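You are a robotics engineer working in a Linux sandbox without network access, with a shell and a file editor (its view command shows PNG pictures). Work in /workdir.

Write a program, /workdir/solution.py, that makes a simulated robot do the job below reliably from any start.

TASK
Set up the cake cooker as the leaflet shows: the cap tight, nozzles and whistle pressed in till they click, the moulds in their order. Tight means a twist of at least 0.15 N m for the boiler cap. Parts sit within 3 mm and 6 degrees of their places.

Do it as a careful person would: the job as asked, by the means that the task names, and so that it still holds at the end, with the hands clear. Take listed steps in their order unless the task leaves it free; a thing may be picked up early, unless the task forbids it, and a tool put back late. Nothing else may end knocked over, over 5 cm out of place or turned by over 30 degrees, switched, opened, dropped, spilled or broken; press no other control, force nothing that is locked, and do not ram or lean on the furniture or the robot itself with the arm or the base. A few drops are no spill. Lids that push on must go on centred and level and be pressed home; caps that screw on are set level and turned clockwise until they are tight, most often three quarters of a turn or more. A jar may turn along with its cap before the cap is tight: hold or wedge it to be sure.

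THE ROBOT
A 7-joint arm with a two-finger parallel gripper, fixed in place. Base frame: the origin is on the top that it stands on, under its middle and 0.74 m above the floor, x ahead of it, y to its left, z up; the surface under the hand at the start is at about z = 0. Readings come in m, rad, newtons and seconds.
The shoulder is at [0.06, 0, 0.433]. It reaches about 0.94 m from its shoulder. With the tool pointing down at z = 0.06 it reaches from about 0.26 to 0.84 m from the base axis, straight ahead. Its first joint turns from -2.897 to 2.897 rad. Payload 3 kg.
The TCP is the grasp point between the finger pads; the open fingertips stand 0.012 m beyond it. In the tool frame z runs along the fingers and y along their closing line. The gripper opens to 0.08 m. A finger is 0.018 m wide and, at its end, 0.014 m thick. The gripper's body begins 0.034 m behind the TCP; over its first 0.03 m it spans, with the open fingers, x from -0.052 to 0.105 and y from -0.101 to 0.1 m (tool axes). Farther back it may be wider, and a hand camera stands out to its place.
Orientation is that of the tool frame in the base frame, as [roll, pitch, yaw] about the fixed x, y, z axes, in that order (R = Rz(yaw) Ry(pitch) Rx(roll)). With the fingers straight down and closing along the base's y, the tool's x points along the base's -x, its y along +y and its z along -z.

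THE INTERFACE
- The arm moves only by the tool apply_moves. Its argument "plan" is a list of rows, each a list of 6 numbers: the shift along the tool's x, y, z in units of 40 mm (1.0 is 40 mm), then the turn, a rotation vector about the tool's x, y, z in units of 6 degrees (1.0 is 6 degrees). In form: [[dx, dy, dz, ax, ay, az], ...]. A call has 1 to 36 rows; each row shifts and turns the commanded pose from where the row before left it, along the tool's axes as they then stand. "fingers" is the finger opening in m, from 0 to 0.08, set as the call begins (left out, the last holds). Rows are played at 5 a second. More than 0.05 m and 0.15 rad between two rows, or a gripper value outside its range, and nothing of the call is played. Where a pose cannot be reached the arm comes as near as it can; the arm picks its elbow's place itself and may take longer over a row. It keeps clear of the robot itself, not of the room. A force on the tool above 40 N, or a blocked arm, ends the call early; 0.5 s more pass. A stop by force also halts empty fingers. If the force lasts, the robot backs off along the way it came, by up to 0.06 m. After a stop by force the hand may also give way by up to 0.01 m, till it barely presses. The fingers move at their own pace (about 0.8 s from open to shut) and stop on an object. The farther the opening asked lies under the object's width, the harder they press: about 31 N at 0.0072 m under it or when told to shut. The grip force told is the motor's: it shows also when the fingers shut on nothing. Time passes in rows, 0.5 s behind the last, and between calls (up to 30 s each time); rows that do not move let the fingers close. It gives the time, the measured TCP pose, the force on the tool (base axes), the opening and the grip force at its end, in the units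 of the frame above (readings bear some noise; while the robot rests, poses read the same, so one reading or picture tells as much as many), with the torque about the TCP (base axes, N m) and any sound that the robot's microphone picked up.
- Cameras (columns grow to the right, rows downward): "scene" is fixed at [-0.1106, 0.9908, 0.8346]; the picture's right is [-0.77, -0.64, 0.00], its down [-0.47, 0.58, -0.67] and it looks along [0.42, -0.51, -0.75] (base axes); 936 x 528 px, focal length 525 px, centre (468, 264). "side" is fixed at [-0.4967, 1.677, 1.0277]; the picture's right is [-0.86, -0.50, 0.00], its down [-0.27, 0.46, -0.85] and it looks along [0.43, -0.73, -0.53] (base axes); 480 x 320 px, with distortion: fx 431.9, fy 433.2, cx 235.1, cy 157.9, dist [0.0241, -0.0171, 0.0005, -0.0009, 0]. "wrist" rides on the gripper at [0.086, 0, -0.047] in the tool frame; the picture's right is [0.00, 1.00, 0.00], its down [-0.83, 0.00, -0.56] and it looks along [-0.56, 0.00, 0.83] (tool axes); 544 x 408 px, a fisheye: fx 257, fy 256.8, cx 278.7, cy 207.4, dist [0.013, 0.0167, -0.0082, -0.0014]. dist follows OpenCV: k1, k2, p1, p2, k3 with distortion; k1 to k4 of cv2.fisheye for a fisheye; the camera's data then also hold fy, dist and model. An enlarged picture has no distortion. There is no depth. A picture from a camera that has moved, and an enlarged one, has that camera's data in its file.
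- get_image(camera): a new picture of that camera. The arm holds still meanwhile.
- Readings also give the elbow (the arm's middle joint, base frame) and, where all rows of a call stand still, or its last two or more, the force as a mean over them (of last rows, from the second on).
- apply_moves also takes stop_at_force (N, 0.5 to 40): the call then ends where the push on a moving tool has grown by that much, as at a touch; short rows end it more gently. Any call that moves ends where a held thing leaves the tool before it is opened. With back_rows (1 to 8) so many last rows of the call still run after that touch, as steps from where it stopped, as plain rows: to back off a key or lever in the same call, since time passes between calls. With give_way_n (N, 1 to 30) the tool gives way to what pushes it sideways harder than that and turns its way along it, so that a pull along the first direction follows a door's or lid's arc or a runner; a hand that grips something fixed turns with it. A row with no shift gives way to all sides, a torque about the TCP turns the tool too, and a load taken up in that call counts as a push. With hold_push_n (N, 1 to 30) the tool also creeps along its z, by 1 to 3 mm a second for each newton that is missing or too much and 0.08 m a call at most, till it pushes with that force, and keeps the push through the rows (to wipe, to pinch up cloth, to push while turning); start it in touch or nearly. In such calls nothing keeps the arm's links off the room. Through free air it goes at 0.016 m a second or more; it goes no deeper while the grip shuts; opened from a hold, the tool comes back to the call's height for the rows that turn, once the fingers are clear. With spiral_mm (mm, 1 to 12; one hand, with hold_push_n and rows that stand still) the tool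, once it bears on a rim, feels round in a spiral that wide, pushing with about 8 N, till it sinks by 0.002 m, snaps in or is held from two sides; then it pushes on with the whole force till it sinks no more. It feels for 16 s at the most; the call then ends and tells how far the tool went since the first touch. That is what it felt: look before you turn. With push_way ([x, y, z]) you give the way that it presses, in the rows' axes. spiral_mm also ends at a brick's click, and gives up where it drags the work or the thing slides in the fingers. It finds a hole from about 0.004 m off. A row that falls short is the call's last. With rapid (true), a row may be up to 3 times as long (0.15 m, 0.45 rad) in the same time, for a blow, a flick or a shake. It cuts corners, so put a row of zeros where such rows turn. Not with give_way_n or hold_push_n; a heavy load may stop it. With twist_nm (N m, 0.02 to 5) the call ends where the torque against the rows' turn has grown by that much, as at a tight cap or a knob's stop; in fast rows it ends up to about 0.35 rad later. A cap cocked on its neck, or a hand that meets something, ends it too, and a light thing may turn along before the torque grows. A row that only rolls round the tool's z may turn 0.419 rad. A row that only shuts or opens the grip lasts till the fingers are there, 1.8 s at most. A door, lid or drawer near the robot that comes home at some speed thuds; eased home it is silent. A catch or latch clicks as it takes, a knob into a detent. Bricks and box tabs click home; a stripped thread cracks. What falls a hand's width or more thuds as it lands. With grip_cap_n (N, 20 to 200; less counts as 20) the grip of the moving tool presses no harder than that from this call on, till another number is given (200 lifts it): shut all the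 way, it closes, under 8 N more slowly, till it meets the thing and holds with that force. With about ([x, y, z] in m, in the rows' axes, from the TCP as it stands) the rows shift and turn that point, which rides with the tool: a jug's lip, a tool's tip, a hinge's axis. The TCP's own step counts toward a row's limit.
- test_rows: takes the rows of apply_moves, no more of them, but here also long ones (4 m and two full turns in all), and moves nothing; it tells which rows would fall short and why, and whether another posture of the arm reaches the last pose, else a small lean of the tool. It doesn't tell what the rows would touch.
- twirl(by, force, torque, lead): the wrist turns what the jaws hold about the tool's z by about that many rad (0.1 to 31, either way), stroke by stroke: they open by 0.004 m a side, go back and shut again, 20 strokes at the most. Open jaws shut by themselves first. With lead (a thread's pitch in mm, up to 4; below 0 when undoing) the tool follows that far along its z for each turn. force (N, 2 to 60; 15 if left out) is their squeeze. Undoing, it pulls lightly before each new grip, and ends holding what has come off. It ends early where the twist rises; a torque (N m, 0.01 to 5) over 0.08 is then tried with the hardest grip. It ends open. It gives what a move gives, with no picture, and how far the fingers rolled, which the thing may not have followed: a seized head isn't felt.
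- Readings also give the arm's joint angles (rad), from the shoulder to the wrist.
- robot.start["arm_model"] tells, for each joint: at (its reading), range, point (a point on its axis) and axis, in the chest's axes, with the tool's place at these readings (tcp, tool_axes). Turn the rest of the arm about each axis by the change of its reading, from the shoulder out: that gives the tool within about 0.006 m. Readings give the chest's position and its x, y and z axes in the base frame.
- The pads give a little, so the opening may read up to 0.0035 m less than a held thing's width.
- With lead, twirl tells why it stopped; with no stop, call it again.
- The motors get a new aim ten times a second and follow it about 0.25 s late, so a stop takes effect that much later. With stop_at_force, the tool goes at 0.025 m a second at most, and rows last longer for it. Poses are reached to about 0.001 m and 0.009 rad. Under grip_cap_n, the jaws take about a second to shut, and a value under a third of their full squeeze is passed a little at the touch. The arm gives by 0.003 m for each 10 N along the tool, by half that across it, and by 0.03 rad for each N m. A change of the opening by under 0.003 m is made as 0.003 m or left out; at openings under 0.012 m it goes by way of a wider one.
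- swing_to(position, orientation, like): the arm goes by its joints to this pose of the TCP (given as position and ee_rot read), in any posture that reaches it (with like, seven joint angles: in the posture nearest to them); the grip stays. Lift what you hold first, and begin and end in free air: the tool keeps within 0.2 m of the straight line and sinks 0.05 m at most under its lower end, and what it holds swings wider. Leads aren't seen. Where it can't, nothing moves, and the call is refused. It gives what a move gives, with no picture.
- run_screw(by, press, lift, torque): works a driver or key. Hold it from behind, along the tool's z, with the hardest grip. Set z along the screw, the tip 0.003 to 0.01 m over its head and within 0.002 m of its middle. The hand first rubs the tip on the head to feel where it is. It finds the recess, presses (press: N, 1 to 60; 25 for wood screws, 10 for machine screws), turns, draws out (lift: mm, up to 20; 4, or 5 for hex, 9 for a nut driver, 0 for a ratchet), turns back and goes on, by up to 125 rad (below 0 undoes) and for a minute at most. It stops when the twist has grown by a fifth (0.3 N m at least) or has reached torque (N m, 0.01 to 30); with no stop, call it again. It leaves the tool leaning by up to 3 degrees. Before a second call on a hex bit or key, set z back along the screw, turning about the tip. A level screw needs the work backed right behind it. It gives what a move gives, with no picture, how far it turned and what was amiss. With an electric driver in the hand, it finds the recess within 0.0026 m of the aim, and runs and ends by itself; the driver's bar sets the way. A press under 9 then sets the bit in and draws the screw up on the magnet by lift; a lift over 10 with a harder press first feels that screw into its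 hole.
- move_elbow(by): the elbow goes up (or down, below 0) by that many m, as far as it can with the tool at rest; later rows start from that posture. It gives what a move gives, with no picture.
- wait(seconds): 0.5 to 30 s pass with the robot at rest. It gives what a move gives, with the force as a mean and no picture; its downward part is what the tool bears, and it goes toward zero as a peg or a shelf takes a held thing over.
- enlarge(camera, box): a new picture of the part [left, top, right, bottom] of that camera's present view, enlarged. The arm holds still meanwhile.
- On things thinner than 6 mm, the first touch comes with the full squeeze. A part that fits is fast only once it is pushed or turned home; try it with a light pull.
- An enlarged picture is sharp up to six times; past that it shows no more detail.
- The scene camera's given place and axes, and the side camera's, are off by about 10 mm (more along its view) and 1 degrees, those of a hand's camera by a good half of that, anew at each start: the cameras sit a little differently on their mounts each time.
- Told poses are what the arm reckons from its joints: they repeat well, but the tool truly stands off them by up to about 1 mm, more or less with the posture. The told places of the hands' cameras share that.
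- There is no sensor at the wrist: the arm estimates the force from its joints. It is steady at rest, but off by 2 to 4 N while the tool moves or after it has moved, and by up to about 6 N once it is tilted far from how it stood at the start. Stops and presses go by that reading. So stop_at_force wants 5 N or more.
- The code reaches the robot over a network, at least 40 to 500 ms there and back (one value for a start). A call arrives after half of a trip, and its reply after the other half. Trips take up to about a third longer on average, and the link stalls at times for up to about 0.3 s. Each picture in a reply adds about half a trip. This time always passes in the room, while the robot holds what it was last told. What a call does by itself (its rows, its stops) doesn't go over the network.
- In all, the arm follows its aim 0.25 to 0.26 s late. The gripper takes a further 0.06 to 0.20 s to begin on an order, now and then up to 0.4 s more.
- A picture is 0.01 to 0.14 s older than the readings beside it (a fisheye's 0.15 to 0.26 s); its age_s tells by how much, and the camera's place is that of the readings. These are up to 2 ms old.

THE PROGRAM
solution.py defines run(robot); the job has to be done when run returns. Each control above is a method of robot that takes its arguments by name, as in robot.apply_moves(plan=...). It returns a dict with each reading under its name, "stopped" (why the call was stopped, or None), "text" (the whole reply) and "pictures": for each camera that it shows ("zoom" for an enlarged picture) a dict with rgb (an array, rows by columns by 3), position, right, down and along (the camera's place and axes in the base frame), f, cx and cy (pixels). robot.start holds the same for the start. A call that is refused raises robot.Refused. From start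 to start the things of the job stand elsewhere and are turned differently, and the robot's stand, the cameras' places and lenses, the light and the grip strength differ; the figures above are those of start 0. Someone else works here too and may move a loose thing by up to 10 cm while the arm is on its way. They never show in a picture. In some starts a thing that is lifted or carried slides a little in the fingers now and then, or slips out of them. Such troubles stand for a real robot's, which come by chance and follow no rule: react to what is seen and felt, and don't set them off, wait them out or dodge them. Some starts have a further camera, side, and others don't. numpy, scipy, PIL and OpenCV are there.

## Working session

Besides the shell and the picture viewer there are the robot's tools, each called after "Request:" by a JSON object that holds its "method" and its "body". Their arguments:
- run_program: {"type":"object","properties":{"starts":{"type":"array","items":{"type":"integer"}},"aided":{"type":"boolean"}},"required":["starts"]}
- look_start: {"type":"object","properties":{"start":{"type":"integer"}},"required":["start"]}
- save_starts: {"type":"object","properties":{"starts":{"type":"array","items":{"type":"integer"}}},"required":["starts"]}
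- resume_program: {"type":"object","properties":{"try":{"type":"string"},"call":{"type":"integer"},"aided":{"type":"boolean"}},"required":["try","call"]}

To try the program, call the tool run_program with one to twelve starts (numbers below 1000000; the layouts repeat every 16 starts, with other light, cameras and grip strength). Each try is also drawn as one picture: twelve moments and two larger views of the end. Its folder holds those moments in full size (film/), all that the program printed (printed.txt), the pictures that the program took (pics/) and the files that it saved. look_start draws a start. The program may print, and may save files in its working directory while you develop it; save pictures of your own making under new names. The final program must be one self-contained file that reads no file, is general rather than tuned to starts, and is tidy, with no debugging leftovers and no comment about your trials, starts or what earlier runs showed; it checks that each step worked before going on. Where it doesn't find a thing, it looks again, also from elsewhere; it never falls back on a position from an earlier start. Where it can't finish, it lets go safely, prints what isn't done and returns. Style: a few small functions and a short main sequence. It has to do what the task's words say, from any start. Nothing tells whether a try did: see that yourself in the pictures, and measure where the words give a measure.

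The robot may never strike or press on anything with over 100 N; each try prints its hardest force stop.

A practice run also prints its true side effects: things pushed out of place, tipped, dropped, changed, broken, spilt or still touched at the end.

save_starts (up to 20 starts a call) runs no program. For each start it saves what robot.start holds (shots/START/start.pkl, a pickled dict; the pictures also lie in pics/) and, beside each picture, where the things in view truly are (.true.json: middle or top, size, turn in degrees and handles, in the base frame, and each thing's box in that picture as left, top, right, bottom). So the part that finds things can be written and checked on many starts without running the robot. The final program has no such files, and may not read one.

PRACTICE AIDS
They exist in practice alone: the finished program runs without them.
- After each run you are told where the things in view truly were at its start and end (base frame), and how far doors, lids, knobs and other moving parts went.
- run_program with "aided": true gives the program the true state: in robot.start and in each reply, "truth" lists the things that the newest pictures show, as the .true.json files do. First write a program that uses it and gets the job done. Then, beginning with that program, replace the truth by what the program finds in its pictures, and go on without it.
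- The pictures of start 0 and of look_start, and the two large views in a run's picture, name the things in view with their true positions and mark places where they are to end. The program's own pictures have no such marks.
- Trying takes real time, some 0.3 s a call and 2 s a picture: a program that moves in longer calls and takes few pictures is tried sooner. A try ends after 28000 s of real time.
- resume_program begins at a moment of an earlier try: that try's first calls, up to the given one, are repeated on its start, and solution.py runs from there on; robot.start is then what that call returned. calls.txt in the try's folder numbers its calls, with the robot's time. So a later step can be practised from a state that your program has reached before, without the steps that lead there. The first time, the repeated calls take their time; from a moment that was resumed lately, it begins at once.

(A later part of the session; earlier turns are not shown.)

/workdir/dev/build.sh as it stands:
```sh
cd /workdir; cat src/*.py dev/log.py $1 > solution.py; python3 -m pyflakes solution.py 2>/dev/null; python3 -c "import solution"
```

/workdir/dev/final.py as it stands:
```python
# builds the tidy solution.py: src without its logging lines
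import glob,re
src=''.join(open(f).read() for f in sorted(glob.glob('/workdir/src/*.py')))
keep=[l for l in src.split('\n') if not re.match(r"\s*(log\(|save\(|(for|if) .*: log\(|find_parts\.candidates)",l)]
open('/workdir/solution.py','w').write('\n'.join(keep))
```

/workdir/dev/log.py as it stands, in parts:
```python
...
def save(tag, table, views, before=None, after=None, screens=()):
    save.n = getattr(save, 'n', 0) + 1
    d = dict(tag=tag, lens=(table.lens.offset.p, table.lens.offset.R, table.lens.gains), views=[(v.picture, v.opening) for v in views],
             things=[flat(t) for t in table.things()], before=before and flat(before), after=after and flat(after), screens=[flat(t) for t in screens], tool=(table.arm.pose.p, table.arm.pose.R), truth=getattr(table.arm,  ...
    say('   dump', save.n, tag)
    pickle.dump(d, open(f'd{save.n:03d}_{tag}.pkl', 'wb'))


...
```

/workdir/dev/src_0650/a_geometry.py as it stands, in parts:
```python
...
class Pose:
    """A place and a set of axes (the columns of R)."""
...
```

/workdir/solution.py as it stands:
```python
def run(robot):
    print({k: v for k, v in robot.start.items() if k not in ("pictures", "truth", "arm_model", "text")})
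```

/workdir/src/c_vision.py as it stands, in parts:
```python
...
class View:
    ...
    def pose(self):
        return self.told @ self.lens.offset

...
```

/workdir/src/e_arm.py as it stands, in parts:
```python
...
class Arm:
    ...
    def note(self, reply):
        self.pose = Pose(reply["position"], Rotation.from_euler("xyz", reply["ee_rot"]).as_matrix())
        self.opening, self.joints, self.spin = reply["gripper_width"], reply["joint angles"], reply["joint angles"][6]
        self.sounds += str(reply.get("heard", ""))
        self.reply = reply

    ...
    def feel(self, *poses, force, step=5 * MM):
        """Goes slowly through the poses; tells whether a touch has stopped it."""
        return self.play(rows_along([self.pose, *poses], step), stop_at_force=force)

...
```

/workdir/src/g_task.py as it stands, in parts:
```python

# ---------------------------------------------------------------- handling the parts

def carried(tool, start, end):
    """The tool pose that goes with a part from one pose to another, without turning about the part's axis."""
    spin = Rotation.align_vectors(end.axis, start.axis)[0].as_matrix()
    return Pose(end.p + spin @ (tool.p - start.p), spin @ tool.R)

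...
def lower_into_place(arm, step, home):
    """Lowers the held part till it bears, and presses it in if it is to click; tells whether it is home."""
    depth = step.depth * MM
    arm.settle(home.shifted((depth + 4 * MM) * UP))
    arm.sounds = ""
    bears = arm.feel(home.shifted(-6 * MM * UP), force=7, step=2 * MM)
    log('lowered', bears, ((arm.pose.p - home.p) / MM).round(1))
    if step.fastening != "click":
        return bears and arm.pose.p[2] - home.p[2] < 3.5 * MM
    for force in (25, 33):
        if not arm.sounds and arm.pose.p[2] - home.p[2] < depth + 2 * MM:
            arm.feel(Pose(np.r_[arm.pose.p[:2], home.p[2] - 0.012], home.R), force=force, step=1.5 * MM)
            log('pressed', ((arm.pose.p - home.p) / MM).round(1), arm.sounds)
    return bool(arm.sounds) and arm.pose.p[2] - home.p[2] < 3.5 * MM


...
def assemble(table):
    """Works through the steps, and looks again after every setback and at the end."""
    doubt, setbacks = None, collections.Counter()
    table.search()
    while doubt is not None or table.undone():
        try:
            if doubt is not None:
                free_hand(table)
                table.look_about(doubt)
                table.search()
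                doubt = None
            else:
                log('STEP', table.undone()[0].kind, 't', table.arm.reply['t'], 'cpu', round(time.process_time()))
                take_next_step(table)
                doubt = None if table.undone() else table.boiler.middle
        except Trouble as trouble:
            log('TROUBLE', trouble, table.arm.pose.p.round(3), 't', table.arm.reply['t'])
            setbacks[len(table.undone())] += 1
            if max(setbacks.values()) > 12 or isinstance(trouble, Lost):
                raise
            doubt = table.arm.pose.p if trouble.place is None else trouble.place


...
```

Request:
{"method": "resume_program", "body": {"try": "030_start252", "call": 321}}

```text
start 252: the program ran to its end; ended at 508 s after 0 calls; force stops 1, the hardest at 40 N; side effects: putu nozzle0 is still touched; picture: runs/032_start252/film.png
truly, at the start (base frame, m): cake boiler middle [0.349, -0.058, 0.05], turned -66.0 degrees; green bamboo mould middle [0.212, -0.325, 0.038], turned -135.0 degrees; mould lid middle [0.177, -0.177, 0.023], turned -135.0 degrees; pink bamboo mould middle [0.156, -0.382, 0.038], turned -135.0 degrees; mould lid middle [0.12, -0.233, 0.023], turned -135.0 degrees; yellow bamboo mould middle [0.261, -0.22, 0.038], turned -146.0 degrees; mould lid middle [0.064, -0.29, 0.023], turned -135.0 degrees; cake pusher middle [0.638, 0.018, 0.051], turned -125.0 degrees; steam nozzle middle [0.491, 0.298, 0.015], turned 33.0 degrees; steam nozzle middle [0.553, 0.225, 0.024], turned 20.0 degrees; steam nozzle middle [0.411, 0.158, 0.024], turned 167.0 degrees; boiler cap middle [0.489, 0.095, 0.018], turned -94.0 degrees; bamboo whistle middle [0.689, 0.131, 0.059], turned -135.0 degrees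; cake cooker leaflet middle [0.551, -0.254, 0.133], turned -135.0 degrees; mould tray middle [0.163, -0.276, 0.007], turned -135.0 degrees
truly, at the end (base frame, m): cake boiler middle [0.349, -0.058, 0.05], turned -66.0 degrees; green bamboo mould middle [0.212, -0.325, 0.038], turned -135.0 degrees; mould lid middle [0.177, -0.177, 0.023], turned -135.0 degrees; pink bamboo mould middle [0.156, -0.382, 0.038], turned -135.0 degrees; mould lid middle [0.12, -0.233, 0.023], turned -135.0 degrees; yellow bamboo mould middle [0.261, -0.22, 0.038], turned -146.0 degrees; mould lid middle [0.064, -0.29, 0.023], turned -135.0 degrees; cake pusher middle [0.388, -0.035, 0.127], turned 165.0 degrees; steam nozzle middle [0.351, -0.139, 0.102], turned -4.0 degrees; steam nozzle middle [0.32, -0.071, 0.102], turned -105.0 degrees; steam nozzle middle [0.289, -0.003, 0.102], turned 168.0 degrees; boiler cap middle [0.422, -0.112, 0.096], turned -123.0 degrees; bamboo whistle middle [0.356, 0.039, 0.135], turned -143.0 degrees; cake cooker leaflet middle [0.551, -0.254, 0.133], turned -135.0 degrees; mould tray middle [0.163, -0.276, 0.007], turned -135.0 degrees; nozzle board middle [0.573, 0.134, 0.013], turned -135.0 degrees
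{'stopped': None, 't': 508.1, 'position': [0.352, -0.1378, 0.117], 'ee_rot': [3.138, -0.353, 1.635], 'wrist_force': [0.2, 2.2, 0.0], 'mean force': [0.34, 1.94, 0.45], 'torque': [0.11, 0.1, 0.25], 'gripper_width': 0.0271, 'grip_force': 33.2, 'joint angles': [0.175, 0.365, -0.571, 2.691, 1.084, 0.588, 0.08], 'elbow': [0.2429, -0.0128, 0.7029], "joints allow a turn about the tool's z of": [2.094, -3.84], 'chest position': [-0.0, -0.0003, 0.433], 'chest axes': [[1.0, 0.0, 0.0], [0.0, 1.0, 0.0], [0.0, 0.0, 1.0]], 'stops so far': '1, the hardest at 40 N'}
```

```bash
cd /workdir && python3 dev/final.py && python3 - <<'EOF'
s=open('solution.py').read()
s=s[:s.index('def run(robot):')]+'''def run(robot):
    arm = Arm(robot)
    def show(tag):
        r = arm.reply
        print(tag, r["t"], r["position"][2], r["wrist_force"], r.get("heard", ""), (r.get("stopped") or "")[:70])
    show("start")
    base = arm.pose
    for i in range(1, 34):
        d = (base.R.T @ (-0.5 * MM * UP)) / 0.04
        arm.note(robot.apply_moves(plan=[[*d.tolist(), 0, 0, 0], STILL, STILL]))
        show(i * 0.5)
        if arm.reply["wrist_force"][2] > 28 or arm.reply["stopped"]:
            break
'''
open('solution.py','w').write(s)
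EOF
grep -B2 "pressed" runs/028_start208/log.txt | cut -c1-210 | head -16
```

```text
   lowered True [-0.7  1.  10.6]
      . t=381.0 n=16 {'stop_at_force': 25} p=[0.3159, 0.4958, 0.1727] F=[0.3, 0.5, 1.8] T=[-0.02, 0.14, -0.28] w=0.017 q=[1.8, 0.6, -0.6, 2.1, -0.4, 0.6, -1.1] {'stopped': 'stopped in row 15: the force on the t
   pressed [-0.7  0.3 -0.4] snap
--
   lowered True [-0.2  0.7  9.8]
      . t=467.8 n=15 {'stop_at_force': 25} p=[0.2386, 0.4854, 0.1175] F=[0.3, -0.8, 3.1] T=[0.04, 0.07, -0.06] w=0.027 q=[1.5, 0.6, -0.2, 2.2, -0.1, 0.5, -1.0] {'stopped': 'stopped in row 14: the force on the t
   pressed [-0.2  0.6  0.8] snap
--
   lowered True [-0.3  0.3  6.4]
      . t=512.1 n=13 {'stop_at_force': 25} p=[0.2391, 0.4101, 0.1177] F=[1.8, 0.7, 2.1] T=[0.03, 0.24, -0.08] w=0.027 q=[1.4, 0.4, -0.2, 2.5, -0.4, 0.2, -1.3] {'stopped': 'stopped in row 12: the force on the to
   pressed [-0.4  0.3  0.4] snap
--
   lowered True [ 0.  -0.   7.7]
      . t=559.5 n=14 {'stop_at_force': 25} p=[0.2387, 0.335, 0.1185] F=[1.7, 0.6, 2.7] T=[0.07, 0.18, -0.18] w=0.027 q=[2.1, 0.5, -0.8, 2.7, -0.8, 0.2, -0.7] {'stopped': 'stopped in row 12: the force on the too
   pressed [-0.2 -0.4  0.4] snap
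```

Request:
{"method": "resume_program", "body": {"try": "030_start248", "call": 299}}

```text
start 248: the program ran to its end; ended at 544 s after 33 calls; force stops 0; side effects: putu nozzle1 is still touched; picture: runs/033_start248/film.png
truly, at the start (base frame, m): cake boiler middle [0.274, 0.265, 0.05], turned -169.0 degrees; green bamboo mould middle [0.38, -0.03, 0.038], turned -90.0 degrees; mould lid middle [0.25, 0.05, 0.023], turned -90.0 degrees; pink bamboo mould middle [0.38, -0.11, 0.038], turned -90.0 degrees; mould lid middle [0.25, -0.03, 0.023], turned -90.0 degrees; yellow bamboo mould middle [0.404, 0.063, 0.038], turned -147.0 degrees; mould lid middle [0.25, -0.11, 0.023], turned -90.0 degrees; cake pusher middle [0.31, 0.53, 0.051], turned -165.0 degrees; steam nozzle middle [0.122, 0.582, 0.015], turned -7.0 degrees; steam nozzle middle [0.197, 0.651, 0.024], turned 158.0 degrees; steam nozzle middle [0.124, 0.648, 0.015], turned -17.0 degrees; boiler cap middle [0.274, 0.467, 0.018], turned 158.0 degrees; bamboo whistle middle [0.381, 0.617, 0.059], turned -90.0 degrees; nozzle board middle [0.295, 0.538, 0.013], turned -90.0 degrees; cake cooker leaflet middle [0.57, 0.26, 0.133], turned -90.0 degrees
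truly, at the end (base frame, m): cake boiler middle [0.274, 0.265, 0.05], turned -169.0 degrees; green bamboo mould middle [0.38, -0.03, 0.038], turned -90.0 degrees; mould lid middle [0.25, 0.05, 0.023], turned -90.0 degrees; pink bamboo mould middle [0.38, -0.11, 0.038], turned -90.0 degrees; mould lid middle [0.25, -0.03, 0.023], turned -90.0 degrees; yellow bamboo mould middle [0.404, 0.063, 0.038], turned -147.0 degrees; mould lid middle [0.25, -0.11, 0.023], turned -90.0 degrees; cake pusher middle [0.287, 0.22, 0.127], turned -164.0 degrees; steam nozzle middle [0.341, 0.311, 0.102], turned -26.0 degrees; steam nozzle middle [0.268, 0.296, 0.102], turned 0.0 degrees; steam nozzle middle [0.124, 0.648, 0.015], turned -17.0 degrees; boiler cap middle [0.204, 0.206, 0.096], turned 28.0 degrees; bamboo whistle middle [0.366, 0.236, 0.135], turned -111.0 degrees; nozzle board middle [0.295, 0.538, 0.013], turned -90.0 degrees; cake cooker leaflet middle [0.57, 0.26, 0.133], turned -90.0 degrees; mould tray middle [0.31, -0.03, 0.007], turned -90.0 degrees
start 500.8 0.1274 [0.8, -0.4, 0.9]  stopped in row 5: the force on the tool changed by as much as was aske
0.5 502.1 0.1274 [1.9, -1.8, 1.3]  
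1.0 503.4 0.127 [2.7, -1.7, 3.3]  
1.5 504.7 0.127 [2.6, -1.5, 3.0]  
2.0 506.1 0.127 [2.4, -2.2, 5.0]  
2.5 507.4 0.1261 [2.3, -2.3, 5.7]  
3.0 508.7 0.1256 [2.1, -2.6, 6.1]  
3.5 510.0 0.1256 [2.1, -2.6, 6.0]  
4.0 511.3 0.1244 [1.6, -2.7, 6.5]  
4.5 512.6 0.1234 [1.4, -2.5, 2.9]  
5.0 513.9 0.1234 [1.3, -2.8, 4.6]  
5.5 515.2 0.1228 [1.2, -3.3, 6.6]  
6.0 516.6 0.1228 [1.2, -3.3, 6.5]  
6.5 517.9 0.1225 [1.6, -3.4, 7.6]  
7.0 519.2 0.1223 [1.6, -3.7, 8.7]  
7.5 520.5 0.1215 [1.4, -3.9, 10.7]  
8.0 521.8 0.1215 [1.3, -4.0, 11.1]  
8.5 523.1 0.1213 [1.2, -4.2, 12.7]  
9.0 524.5 0.1213 [1.3, -4.2, 12.5]  
9.5 525.8 0.1207 [1.2, -4.6, 15.3]  
10.0 527.1 0.1207 [1.3, -4.6, 14.8]  
10.5 528.4 0.1205 [1.0, -4.7, 16.2]  
11.0 529.7 0.1174 [3.8, -1.3, 9.1] snap 
11.5 531.0 0.1174 [3.8, -1.4, 9.2]  
12.0 532.3 0.1168 [1.7, -3.5, 11.1]  
12.5 533.7 0.1168 [1.6, -3.5, 11.1]  
13.0 535.0 0.1168 [3.7, -2.7, 13.2]  
13.5 536.3 0.1168 [3.7, -2.7, 13.1]  
14.0 537.6 0.1167 [1.1, -4.9, 17.4]  
14.5 539.0 0.1167 [3.2, -4.2, 20.7]  
15.0 540.2 0.1167 [3.3, -4.2, 20.4]  
15.5 541.5 0.1167 [3.2, -4.8, 24.3]  
16.0 542.9 0.1167 [3.3, -4.9, 24.1]  
16.5 544.2 0.1167 [3.1, -5.5, 28.1]
```

```bash
cd /workdir && for f in runs/02[2-8]*/log.txt; do grep "pressed" $f | grep -v snap | sed "s|^|$f |"; done | head; grep -h "pressed" runs/02[2-8]*/log.txt | wc -l; python3 - <<'EOF'
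def sub(path,a,b):
    s=open(path).read(); assert s.count(a)==1,(path,a,s.count(a)); open(path,'w').write(s.replace(a,b))
sub('src/g_task.py','''    for force in (25, 33):
        if not arm.sounds and arm.pose.p[2] - home.p[2] < depth + 2 * MM:
            arm.feel(Pose(np.r_[arm.pose.p[:2], home.p[2] - 0.012], home.R), force=force, step=1.5 * MM)
''','''    for force in (21, 27, 33):
        if not arm.sounds and arm.pose.p[2] - home.p[2] < depth + 2 * MM:
            with contextlib.suppress(Trouble):
                arm.feel(Pose(np.r_[arm.pose.p[:2], home.p[2] - 0.012], home.R), force=force, step=MM)
''')
EOF
sed -n '/^def lower_into_place/,/^def put_in_place/p' src/g_task.py; sh dev/build.sh; cat dev/log.py | head -40
```

```text
runs/023_start170/log.txt    pressed [2.4 1.9 1.3] 
runs/023_start170/log.txt    pressed [2.8 2.3 1.5] 
runs/023_start170/log.txt    pressed [3.6 3.6 5.1] 
runs/023_start170/log.txt    pressed [4.8 4.8 2.4] 
runs/023_start170/log.txt    pressed [1.3 0.7 9.4] 
runs/023_start170/log.txt    pressed [1.3 0.8 9.1] 
182
def lower_into_place(arm, step, home):
    """Lowers the held part till it bears, and presses it in if it is to click; tells whether it is home."""
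    depth = step.depth * MM
    arm.settle(home.shifted((depth + 4 * MM) * UP))
    arm.sounds = ""
    bears = arm.feel(home.shifted(-6 * MM * UP), force=7, step=2 * MM)
    log('lowered', bears, ((arm.pose.p - home.p) / MM).round(1))
    if step.fastening != "click":
        return bears and arm.pose.p[2] - home.p[2] < 3.5 * MM
    for force in (21, 27, 33):
        if not arm.sounds and arm.pose.p[2] - home.p[2] < depth + 2 * MM:
            with contextlib.suppress(Trouble):
                arm.feel(Pose(np.r_[arm.pose.p[:2], home.p[2] - 0.012], home.R), force=force, step=MM)
            log('pressed', ((arm.pose.p - home.p) / MM).round(1), arm.sounds)
    return bool(arm.sounds) and arm.pose.p[2] - home.p[2] < 3.5 * MM


def put_in_place(table, step):


import pickle, time
_LOG = None
def say(*a):
    global _LOG
    _LOG = _LOG or open('log.txt', 'w')
    print(*a, file=_LOG, flush=True)
def log(*a):
    if a[0] == 'play':
        r = a[3]
        extra = {k: str(v)[:70] for k, v in r.items() if k not in ('t', 'position', 'ee_rot', 'wrist_force', 'torque', 'gripper_width', 'grip_force', 'text', 'pictures', 'truth', 'joint angles', 'elbow', 'chest position', 'chest axes', 'stops so far', 'mean force') and v and not k.startswith(('joints allow', 'stopped in'))}
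        say(f"      . t={r['t']} n={a[1]} {a[2] or ''} p={r['position']} F={r['wrist_force']} T={r['torque']} w={r['gripper_width']} q={np.round(r['joint angles'], 1).tolist()}", extra or '')
    else:
        say('  ', *a)
        if a[0] == 'TROUBLE': print(*a)


def flat(t):
    extra = [(m.kind, m.pose.p, m.pose.R) for m in t.shape.members[7:]] if t.kind == 'boiler' else None
    return (t.kind, t.pose.p, t.pose.R, extra)
def save(tag, table, views, before=None, after=None, screens=()):
    save.n = getattr(save, 'n', 0) + 1
    d = dict(tag=tag, lens=(table.lens.offset.p, table.lens.offset.R, table.lens.gains), views=[(v.picture, v.opening) for v in views],
             things=[flat(t) for t in table.things()], before=before and flat(before), after=after and flat(after), screens=[flat(t) for t in screens], tool=(table.arm.pose.p, table.arm.pose.R), truth=getattr(table.arm, 'truth', None))
    say('   dump', save.n, tag)
    pickle.dump(d, open(f'd{save.n:03d}_{tag}.pkl', 'wb'))


def _picture(self, point, radius, old=Arm.picture):
    class Spy:
        start = self.robot.start
        def enlarge(_, **k):
            r = robot.enlarge(**k)
            r['pictures']['zoom']['truth'] = r.get('truth')
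            return r
    robot, self.robot = self.robot, Spy()
    try:
        return old(self, point, radius)
    finally:
```

Request:
{"method": "run_program", "body": {"starts": [248,252,249,247], "aided": true}}

```text
start 248: the program ran to its end; ended at 1216 s after 698 calls; force stops 0; side effects: none; picture: runs/034_start248/film.png
truly, at the start (base frame, m): cake boiler middle [0.274, 0.265, 0.05], turned -169.0 degrees; green bamboo mould middle [0.38, -0.03, 0.038], turned -90.0 degrees; mould lid middle [0.25, 0.05, 0.023], turned -90.0 degrees; pink bamboo mould middle [0.38, -0.11, 0.038], turned -90.0 degrees; mould lid middle [0.25, -0.03, 0.023], turned -90.0 degrees; yellow bamboo mould middle [0.404, 0.063, 0.038], turned -147.0 degrees; mould lid middle [0.25, -0.11, 0.023], turned -90.0 degrees; cake pusher middle [0.31, 0.53, 0.051], turned -165.0 degrees; steam nozzle middle [0.122, 0.582, 0.015], turned -7.0 degrees; steam nozzle middle [0.197, 0.651, 0.024], turned 158.0 degrees; steam nozzle middle [0.124, 0.648, 0.015], turned -17.0 degrees; boiler cap middle [0.274, 0.467, 0.018], turned 158.0 degrees; bamboo whistle middle [0.381, 0.617, 0.059], turned -90.0 degrees; nozzle board middle [0.295, 0.538, 0.013], turned -90.0 degrees; cake cooker leaflet middle [0.57, 0.26, 0.133], turned -90.0 degrees
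truly, at the end (base frame, m): cake boiler middle [0.274, 0.265, 0.05], turned -169.0 degrees; green bamboo mould middle [0.342, 0.311, 0.136], turned -42.0 degrees; mould lid middle [0.342, 0.311, 0.177], turned -30.0 degrees; pink bamboo mould middle [0.269, 0.297, 0.136], turned 56.0 degrees; mould lid middle [0.268, 0.296, 0.177], turned -18.0 degrees; yellow bamboo mould middle [0.194, 0.283, 0.136], turned -38.0 degrees; mould lid middle [0.194, 0.282, 0.177], turned 20.0 degrees; cake pusher middle [0.287, 0.221, 0.127], turned -144.0 degrees; steam nozzle middle [0.342, 0.311, 0.102], turned -26.0 degrees; steam nozzle middle [0.194, 0.282, 0.102], turned -31.0 degrees; steam nozzle middle [0.268, 0.296, 0.102], turned 106.0 degrees; boiler cap middle [0.204, 0.206, 0.096], turned 28.0 degrees; bamboo whistle middle [0.366, 0.236, 0.135], turned -110.0 degrees; cake cooker leaflet middle [0.57, 0.26, 0.133], turned -90.0 degrees; nozzle board middle [0.295, 0.538, 0.013], turned -90.0 degrees; mould tray middle [0.31, -0.03, 0.007], turned -90.0 degrees
TROUBLE stopped in row 7: the held thing left the tool; the commanded pose is now the measured one [0.248 0.538 0.1  ] t 426.4
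TROUBLE stopped in row 1: the held thing left the tool; the commanded pose is now the measured one [0.124 0.648 0.062] t 480.3
TROUBLE the nozzle had to be set aside first [0.318 0.46  0.092] t 599.8
TROUBLE the nozzle had to be set aside first [0.375 0.46  0.089] t 685.6
TROUBLE the nozzle had to be set aside first [0.293 0.497 0.09 ] t 772.4
TROUBLE the nozzle had to be set aside first [0.291 0.597 0.087] t 846.6
TROUBLE stopped in row 4: the held thing left the tool; the commanded pose is now the measured one [0.302 0.596 0.066] t 888.7
The cake cooker is set up.

start 252: the program ran to its end; ended at 738 s after 511 calls; force stops 0; side effects: none; picture: runs/034_start252/film.png
truly, at the start (base frame, m): cake boiler middle [0.349, -0.058, 0.05], turned -66.0 degrees; green bamboo mould middle [0.212, -0.325, 0.038], turned -135.0 degrees; mould lid middle [0.177, -0.177, 0.023], turned -135.0 degrees; pink bamboo mould middle [0.156, -0.382, 0.038], turned -135.0 degrees; mould lid middle [0.12, -0.233, 0.023], turned -135.0 degrees; yellow bamboo mould middle [0.261, -0.22, 0.038], turned -146.0 degrees; mould lid middle [0.064, -0.29, 0.023], turned -135.0 degrees; cake pusher middle [0.638, 0.018, 0.051], turned -125.0 degrees; steam nozzle middle [0.491, 0.298, 0.015], turned 33.0 degrees; steam nozzle middle [0.553, 0.225, 0.024], turned 20.0 degrees; steam nozzle middle [0.411, 0.158, 0.024], turned 167.0 degrees; boiler cap middle [0.489, 0.095, 0.018], turned -94.0 degrees; bamboo whistle middle [0.689, 0.131, 0.059], turned -135.0 degrees; cake cooker leaflet middle [0.551, -0.254, 0.133], turned -135.0 degrees; mould tray middle [0.163, -0.276, 0.007], turned -135.0 degrees
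truly, at the end (base frame, m): cake boiler middle [0.348, -0.058, 0.05], turned -65.0 degrees; green bamboo mould middle [0.288, -0.004, 0.136], turned -55.0 degrees; mould lid middle [0.287, -0.003, 0.177], turned -74.0 degrees; pink bamboo mould middle [0.318, -0.071, 0.136], turned -135.0 degrees; mould lid middle [0.318, -0.071, 0.177], turned -75.0 degrees; yellow bamboo mould middle [0.35, -0.14, 0.136], turned -125.0 degrees; mould lid middle [0.35, -0.139, 0.177], turned -73.0 degrees; cake pusher middle [0.388, -0.034, 0.127], turned -127.0 degrees; steam nozzle middle [0.35, -0.139, 0.102], turned -4.0 degrees; steam nozzle middle [0.318, -0.071, 0.102], turned -106.0 degrees; steam nozzle middle [0.287, -0.003, 0.102], turned 168.0 degrees; boiler cap middle [0.421, -0.112, 0.096], turned -123.0 degrees; bamboo whistle middle [0.354, 0.039, 0.135], turned -123.0 degrees; cake cooker leaflet middle [0.551, -0.254, 0.133], turned -135.0 degrees; nozzle board middle [0.573, 0.134, 0.013], turned -135.0 degrees
The cake cooker is set up.

start 249: the program ran to its end; ended at 805 s after 557 calls; force stops 0; side effects: none; picture: runs/034_start249/film.png
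truly, at the start (base frame, m): cake boiler middle [0.277, 0.335, 0.05], turned 10.0 degrees; green bamboo mould middle [0.38, 0.02, 0.038], turned -90.0 degrees; mould lid middle [0.25, 0.1, 0.023], turned -90.0 degrees; pink bamboo mould middle [0.38, -0.06, 0.038], turned -90.0 degrees; mould lid middle [0.25, 0.02, 0.023], turned -90.0 degrees; yellow bamboo mould middle [0.365, 0.186, 0.034], turned -20.0 degrees; mould lid middle [0.25, -0.06, 0.023], turned -90.0 degrees; cake pusher middle [0.503, 0.64, 0.01], turned -98.0 degrees; steam nozzle middle [0.246, 0.736, 0.024], turned 136.0 degrees; steam nozzle middle [0.233, 0.569, 0.024], turned -170.0 degrees; steam nozzle middle [0.156, 0.75, 0.015], turned 179.0 degrees; boiler cap middle [0.418, 0.505, 0.018], turned 6.0 degrees; bamboo whistle middle [0.395, 0.68, 0.059], turned -90.0 degrees; cake cooker leaflet middle [0.57, 0.31, 0.133], turned -90.0 degrees; nozzle board middle [0.31, 0.6, 0.013], turned -90.0 degrees
truly, at the end (base frame, m): cake boiler middle [0.276, 0.335, 0.05], turned 10.0 degrees; green bamboo mould middle [0.208, 0.289, 0.136], turned -48.0 degrees; mould lid middle [0.209, 0.29, 0.177], turned -40.0 degrees; pink bamboo mould middle [0.283, 0.303, 0.136], turned -50.0 degrees; mould lid middle [0.282, 0.304, 0.177], turned -40.0 degrees; yellow bamboo mould middle [0.357, 0.316, 0.136], turned -9.0 degrees; mould lid middle [0.356, 0.317, 0.177], turned -19.0 degrees; cake pusher middle [0.263, 0.38, 0.127], turned 95.0 degrees; steam nozzle middle [0.282, 0.303, 0.102], turned -104.0 degrees; steam nozzle middle [0.208, 0.29, 0.102], turned 169.0 degrees; steam nozzle middle [0.356, 0.317, 0.102], turned -43.0 degrees; boiler cap middle [0.347, 0.392, 0.096], turned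 -13.0 degrees; bamboo whistle middle [0.184, 0.365, 0.135], turned 172.0 degrees; cake cooker leaflet middle [0.57, 0.31, 0.133], turned -90.0 degrees; nozzle board middle [0.31, 0.6, 0.013], turned -90.0 degrees
TROUBLE the pusher had to be set aside first [0.267 0.64  0.086] t 375.5
The cake cooker is set up.

start 247: the program ran to its end; ended at 872 s after 569 calls; force stops 0; side effects: none; picture: runs/034_start247/film.png
truly, at the start (base frame, m): cake boiler middle [0.27, 0.31, 0.05], turned -90.0 degrees; green bamboo mould middle [0.38, 0.02, 0.038], turned -90.0 degrees; mould lid middle [0.25, 0.1, 0.023], turned -90.0 degrees; pink bamboo mould middle [0.38, -0.06, 0.038], turned -90.0 degrees; mould lid middle [0.25, 0.02, 0.023], turned -90.0 degrees; yellow bamboo mould middle [0.408, 0.373, 0.034], turned -37.0 degrees; mould lid middle [0.25, -0.06, 0.023], turned -90.0 degrees; cake pusher middle [0.503, 0.7, 0.01], turned 83.0 degrees; steam nozzle middle [0.195, 0.71, 0.024], turned 77.0 degrees; steam nozzle middle [0.213, 0.636, 0.024], turned 161.0 degrees; steam nozzle middle [0.19, 0.533, 0.024], turned -175.0 degrees; boiler cap middle [0.432, 0.521, 0.018], turned 113.0 degrees; bamboo whistle middle [0.395, 0.68, 0.059], turned -90.0 degrees
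truly, at the end (base frame, m): cake boiler middle [0.271, 0.31, 0.05], turned -90.0 degrees; green bamboo mould middle [0.239, 0.386, 0.136], turned -9.0 degrees; mould lid middle [0.238, 0.385, 0.177], turned 8.0 degrees; pink bamboo mould middle [0.238, 0.31, 0.136], turned -36.0 degrees; mould lid middle [0.239, 0.309, 0.177], turned -39.0 degrees; yellow bamboo mould middle [0.238, 0.235, 0.136], turned -25.0 degrees; mould lid middle [0.239, 0.235, 0.177], turned 11.0 degrees; cake pusher middle [0.317, 0.314, 0.127], turned -129.0 degrees; steam nozzle middle [0.239, 0.235, 0.102], turned -32.0 degrees; steam nozzle middle [0.239, 0.309, 0.102], turned 121.0 degrees; steam nozzle middle [0.238, 0.384, 0.102], turned -39.0 degrees; boiler cap middle [0.315, 0.23, 0.096], turned 123.0 degrees; bamboo whistle middle [0.316, 0.395, 0.135], turned 171.0 degrees; cake cooker leaflet middle [0.584, 0.281, 0.133], turned -91.0 degrees; nozzle board middle [0.31, 0.6, 0.013], turned -90.0 degrees; mould tray middle [0.31, 0.02, 0.007], turned -90.0 degrees
TROUBLE the pusher had to be set aside first [0.254 0.622 0.093] t 363.0
TROUBLE can't see how the pink mould sits in the fingers [0.239 0.311 0.216] t 615.1
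The cake cooker is set up.
```

```bash
cd /workdir; grep -h "pressed" runs/034_*/log.txt | tr '\n' ';'; echo; grep -B14 -A3 "can't see how" runs/034_start247/log.txt | cut -c1-190; echo; grep -v "^      \.\|dump" runs/034_start248/log.txt | sed -n '/t 480/,/t 888/p' | cut -c1-170 | grep -v "boiler \["
```

```text
   pressed [-0.5  0.7 -0.2] snap;   pressed [-0.1  0.7  0.2] snap;   pressed [-0.2  0.4  0. ] snap;   pressed [0.3 1.1 0.5] snap;   pressed [-0.2  0.9 -1. ] snap;   pressed [ 0.7  0.7 -0.3] snap;   pressed [ 0.1 -0.   0.2] snap;   pressed [ 0.   0.1 -0.1] snap;   pressed [-0.5  0.5 -0.5] snap;   pressed [0.  0.2 0.4] snap;   pressed [-0.1 -0.1  0.3] snap;   pressed [1.2 0.6 1. ] snap;   pressed [-0.7 -0.8 -1.1] snap;   pressed [-0.2 -0.1 -0.2] snap;   pressed [-0.3  0.  -0.3] snap;
   examine pink mould [-0.35  0.24  0.27] tilt 0.0 0.0 belief 0.92
      . t=597.5 n=9 {'stop_at_force': 15} p=[0.3801, -0.0585, 0.0879] F=[0.2, -0.9, 2.3] T=[0.23, -0.13, -0.04] w=0.0486 q=[0.5, 0.5, -0.5, 2.6, 0.5, 0.5, -0.5] 
      . t=598.7 n=3  p=[0.3807, -0.0593, 0.0878] F=[-0.7, -0.6, 2.1] T=[0.16, -0.15, -0.01] w=0.0486 q=[0.5, 0.5, -0.5, 2.6, 0.5, 0.5, -0.5] 
      . t=600.7 n=7 {'stop_at_force': 8} p=[0.3802, -0.0594, 0.0633] F=[-0.5, -1.0, 1.6] T=[0.06, -0.11, 0.02] w=0.0486 q=[0.4, 0.6, -0.4, 2.6, 0.6, 0.4, -0.6] 
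      . t=601.9 n=3  p=[0.3803, -0.0595, 0.0622] F=[-0.8, -1.2, 1.3] T=[0.11, -0.17, 0.05] w=0.0486 q=[0.4, 0.6, -0.4, 2.6, 0.6, 0.4, -0.6] 
      . t=603.1 n=3  p=[0.3803, -0.0594, 0.0621] F=[-0.2, -1.0, 1.0] T=[0.14, -0.08, 0.03] w=0.0486 q=[0.4, 0.6, -0.4, 2.6, 0.6, 0.4, -0.6] 
      . t=604.3 n=3  p=[0.3815, -0.0594, 0.0632] F=[-1.0, -1.4, 0.6] T=[0.22, -0.15, -0.03] w=0.0486 q=[0.4, 0.6, -0.4, 2.6, 0.5, 0.4, -0.6] 
      . t=605.9 n=3 {'fingers': 0.0} p=[0.3812, -0.0593, 0.0631] F=[-0.7, -1.4, 0.7] T=[0.25, -0.11, -0.06] w=0.0395 q=[0.4, 0.6, -0.4, 2.6, 0.5, 0.4, -0.6] 
      . t=607.1 n=3  p=[0.3806, -0.0595, 0.0932] F=[-0.3, 0.8, 0.3] T=[0.07, -0.16, -0.04] w=0.0388 q=[0.5, 0.5, -0.5, 2.6, 0.5, 0.5, -0.5] 
      . t=608.3 n=2  p=[0.381, -0.0598, 0.0987] F=[0.1, 1.2, 0.4] T=[-0.04, -0.08, -0.06] w=0.0388 q=[0.5, 0.5, -0.5, 2.6, 0.4, 0.5, -0.5] 
      . t=612.9 n=20  p=[0.2404, 0.311, 0.2485] F=[0.0, -0.9, 1.5] T=[0.24, -0.03, 0.17] w=0.0388 q=[1.3, -0.0, -0.2, 2.6, -0.1, 0.9, -0.1] 
      . t=615.1 n=8 {'stop_at_force': 15} p=[0.2392, 0.311, 0.2163] F=[0.6, -0.1, 2.0] T=[0.26, 0.12, 0.22] w=0.0388 q=[1.3, 0.0, -0.2, 2.6, -0.1, 0.8, -0.1] 
   dump 47 examine
   examine pink mould [ -6.95 -11.91  -5.82] tilt 0.3 8.0 belief 0.26
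   TROUBLE can't see how the pink mould sits in the fingers [0.239 0.311 0.216] t 615.1
      . t=616.5 n=2  p=[0.2392, 0.311, 0.2163] F=[0.7, -0.4, 2.0] T=[0.29, 0.12, 0.21] w=0.0388 q=[1.3, 0.0, -0.2, 2.6, -0.1, 0.8, -0.1] 
      . t=617.8 n=3  p=[0.2391, 0.3105, 0.2472] F=[0.7, 0.0, -0.3] T=[0.23, 0.05, 0.05] w=0.0388 q=[1.2, -0.0, -0.2, 2.6, -0.1, 0.9, -0.1] 
      . t=622.4 n=20  p=[0.3794, -0.0596, 0.1382] F=[-1.0, -0.4, 1.3] T=[0.13, -0.14, 0.09] w=0.0376 q=[0.6, 0.3, -0.7, 2.7, 0.3, 0.6, -0.4] 

   TROUBLE stopped in row 1: the held thing left the tool; the commanded pose is now the measured one [0.124 0.648 0.062] t 480.3
   look about [0.124 0.648 0.062]
   verify pusher [0. 0. 0.] 0.0 0.0 0.0
   found nozzle [0.1051 0.6446 0.014 ] 36 0.69 True
   STEP nozzle t 500.0 cpu 56
   plan nozzle False 0.64 [ 1.5   0.64  0.03 -0.1  -0.11 -0.06] [ 0.96  0.36  0.12 -0.33  0.41 -0.67] 0.038 top_holds
   examine nozzle [-0.04 -0.77  0.94] tilt 36.3 34.7 belief 0.92
   examine nozzle [ 0.23  0.42 -0.19] tilt 0.3 0.9 belief 0.76
   examine nozzle [-0.16  0.43  0.2 ] tilt 0.2 0.8 belief 0.76
   lowered True [ 0.1 -0.3  7.6]
   pressed [ 0.1 -0.   0.2] snap
   examine nozzle [ 0.17 -0.33  0.07] tilt 0.0 0.3 belief 0.91
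   STEP nozzle t 544.4 cpu 58
   plan nozzle True 1.72 [ 1.35  0.74  0.02  0.24 -0.31 -0.64] [1.06 0.53 0.03 0.18 0.63 0.27] 0.053 waist_holds
   examine nozzle [ 0.29 -0.42  0.78] tilt 180.0 180.0 belief 0.8
   TROUBLE the nozzle had to be set aside first [0.318 0.46  0.092] t 599.8
   look about [0.318 0.46  0.092]
   verify pusher [0. 0. 0.] 0.0 0.0 0.0
   found nozzle [0.305  0.4441 0.0243] 180 0.58 True
   STEP nozzle t 618.2 cpu 86
   plan nozzle True 0.98 [ 1.07  0.51  0.03 -0.52 -0.02  1.53] [ 0.97  0.56  0.03 -0.3   0.43 -0.6 ] 0.053 waist_holds
   examine nozzle [ 0.39 -0.03 -0.97] tilt 180.0 180.0 belief 0.81
   TROUBLE the nozzle had to be set aside first [0.375 0.46  0.089] t 685.6
   look about [0.375 0.46  0.089]
   verify pusher [0. 0. 0.] 0.0 0.15 0.02
   found nozzle [0.3762 0.4388 0.0239] 180 0.54 True
   STEP nozzle t 705.8 cpu 116
   plan nozzle True 1.32 [ 0.95  0.54  0.03  0.14  0.37 -2.78] [ 1.13  0.55  0.03 -0.59 -0.28 -2.01] 0.053 waist_holds
   examine nozzle [ 0.48  0.65 -0.14] tilt 180.0 180.0 belief 0.89
   TROUBLE the nozzle had to be set aside first [0.293 0.497 0.09 ] t 772.4
   look about [0.293 0.497 0.09 ]
   verify pusher [0. 0. 0.] 0.0 0.0 0.0
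   found nozzle [0.2939 0.4965 0.0269] 119 0.64 True
   STEP nozzle t 790.9 cpu 149
   plan nozzle True 4.39 [1.13 0.55 0.03 0.81 0.39 1.12] [ 1.2   0.64  0.03 -0.53 -0.21  1.2 ] 0.053 waist_holds
   examine nozzle [ 0.75 -0.03 -0.37] tilt 118.9 119.6 belief 0.84
   TROUBLE the nozzle had to be set aside first [0.291 0.597 0.087] t 846.6
   look about [0.291 0.597 0.087]
   verify pusher [0. 0. 0.] 0.0 0.0 0.0
   found nozzle [0.292  0.5964 0.0236] 36 0.72 True
   STEP nozzle t 864.4 cpu 163
   plan nozzle False 0.29 [ 1.19  0.64  0.04  0.26  0.1  -1.96] [ 1.13  0.31  0.12 -0.3   0.18 -1.03] 0.038 top_holds
   examine nozzle [0.48 0.25 0.13] tilt 35.9 36.1 belief 0.93
   TROUBLE stopped in row 4: the held thing left the tool; the commanded pose is now the measured one [0.302 0.596 0.066] t 888.7
```

```bash
cd /workdir && python3 - <<'EOF'
def sub(path,a,b):
    s=open(path).read(); assert s.count(a)==1,(path,a,s.count(a)); open(path,'w').write(s.replace(a,b))
sub('src/g_task.py','''    """Lowers the held part till it bears, and presses it in if it is to click; tells whether it is home."""
''','''    """Lowers the held part till it bears, and presses it in if it is to click; tells whether it is home.

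    However a press ends, it is the click and the depth that count.
    """
''')
sub('src/g_task.py','max(setbacks.values()) > 12','max(setbacks.values()) > MOST_SETBACKS')
sub('src/g_task.py','''# ---------------------------------------------------------------- handling the parts

''','''# ---------------------------------------------------------------- handling the parts

MOST_SETBACKS = 20


''')
EOF
python3 dev/final.py && python3 -c "import solution" && rm -rf __pycache__ && awk 'length>120' solution.py | wc -l && grep -c "log(\|save(" solution.py; md5sum solution.py; cp solution.py dev/final_0935.py; diff dev/final_0715.py solution.py
```

```text
0
1
3d47b96f7a48b6e3eb4068f641e0c96b  solution.py
1438a1439,1441
> MOST_SETBACKS = 20
> 
> 
1568c1571,1574
<     """Lowers the held part till it bears, and presses it in if it is to click; tells whether it is home."""
---
>     """Lowers the held part till it bears, and presses it in if it is to click; tells whether it is home.
> 
>     However a press ends, it is the click and the depth that count.
>     """
1575c1581
<     for force in (25, 33):
---
>     for force in (21, 27, 33):
1577c1583,1584
<             arm.feel(Pose(np.r_[arm.pose.p[:2], home.p[2] - 0.012], home.R), force=force, step=1.5 * MM)
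---
>             with contextlib.suppress(Trouble):
>                 arm.feel(Pose(np.r_[arm.pose.p[:2], home.p[2] - 0.012], home.R), force=force, step=MM)
1705c1712
<             if max(setbacks.values()) > 12 or isinstance(trouble, Lost):
---
>             if max(setbacks.values()) > MOST_SETBACKS or isinstance(trouble, Lost):
```

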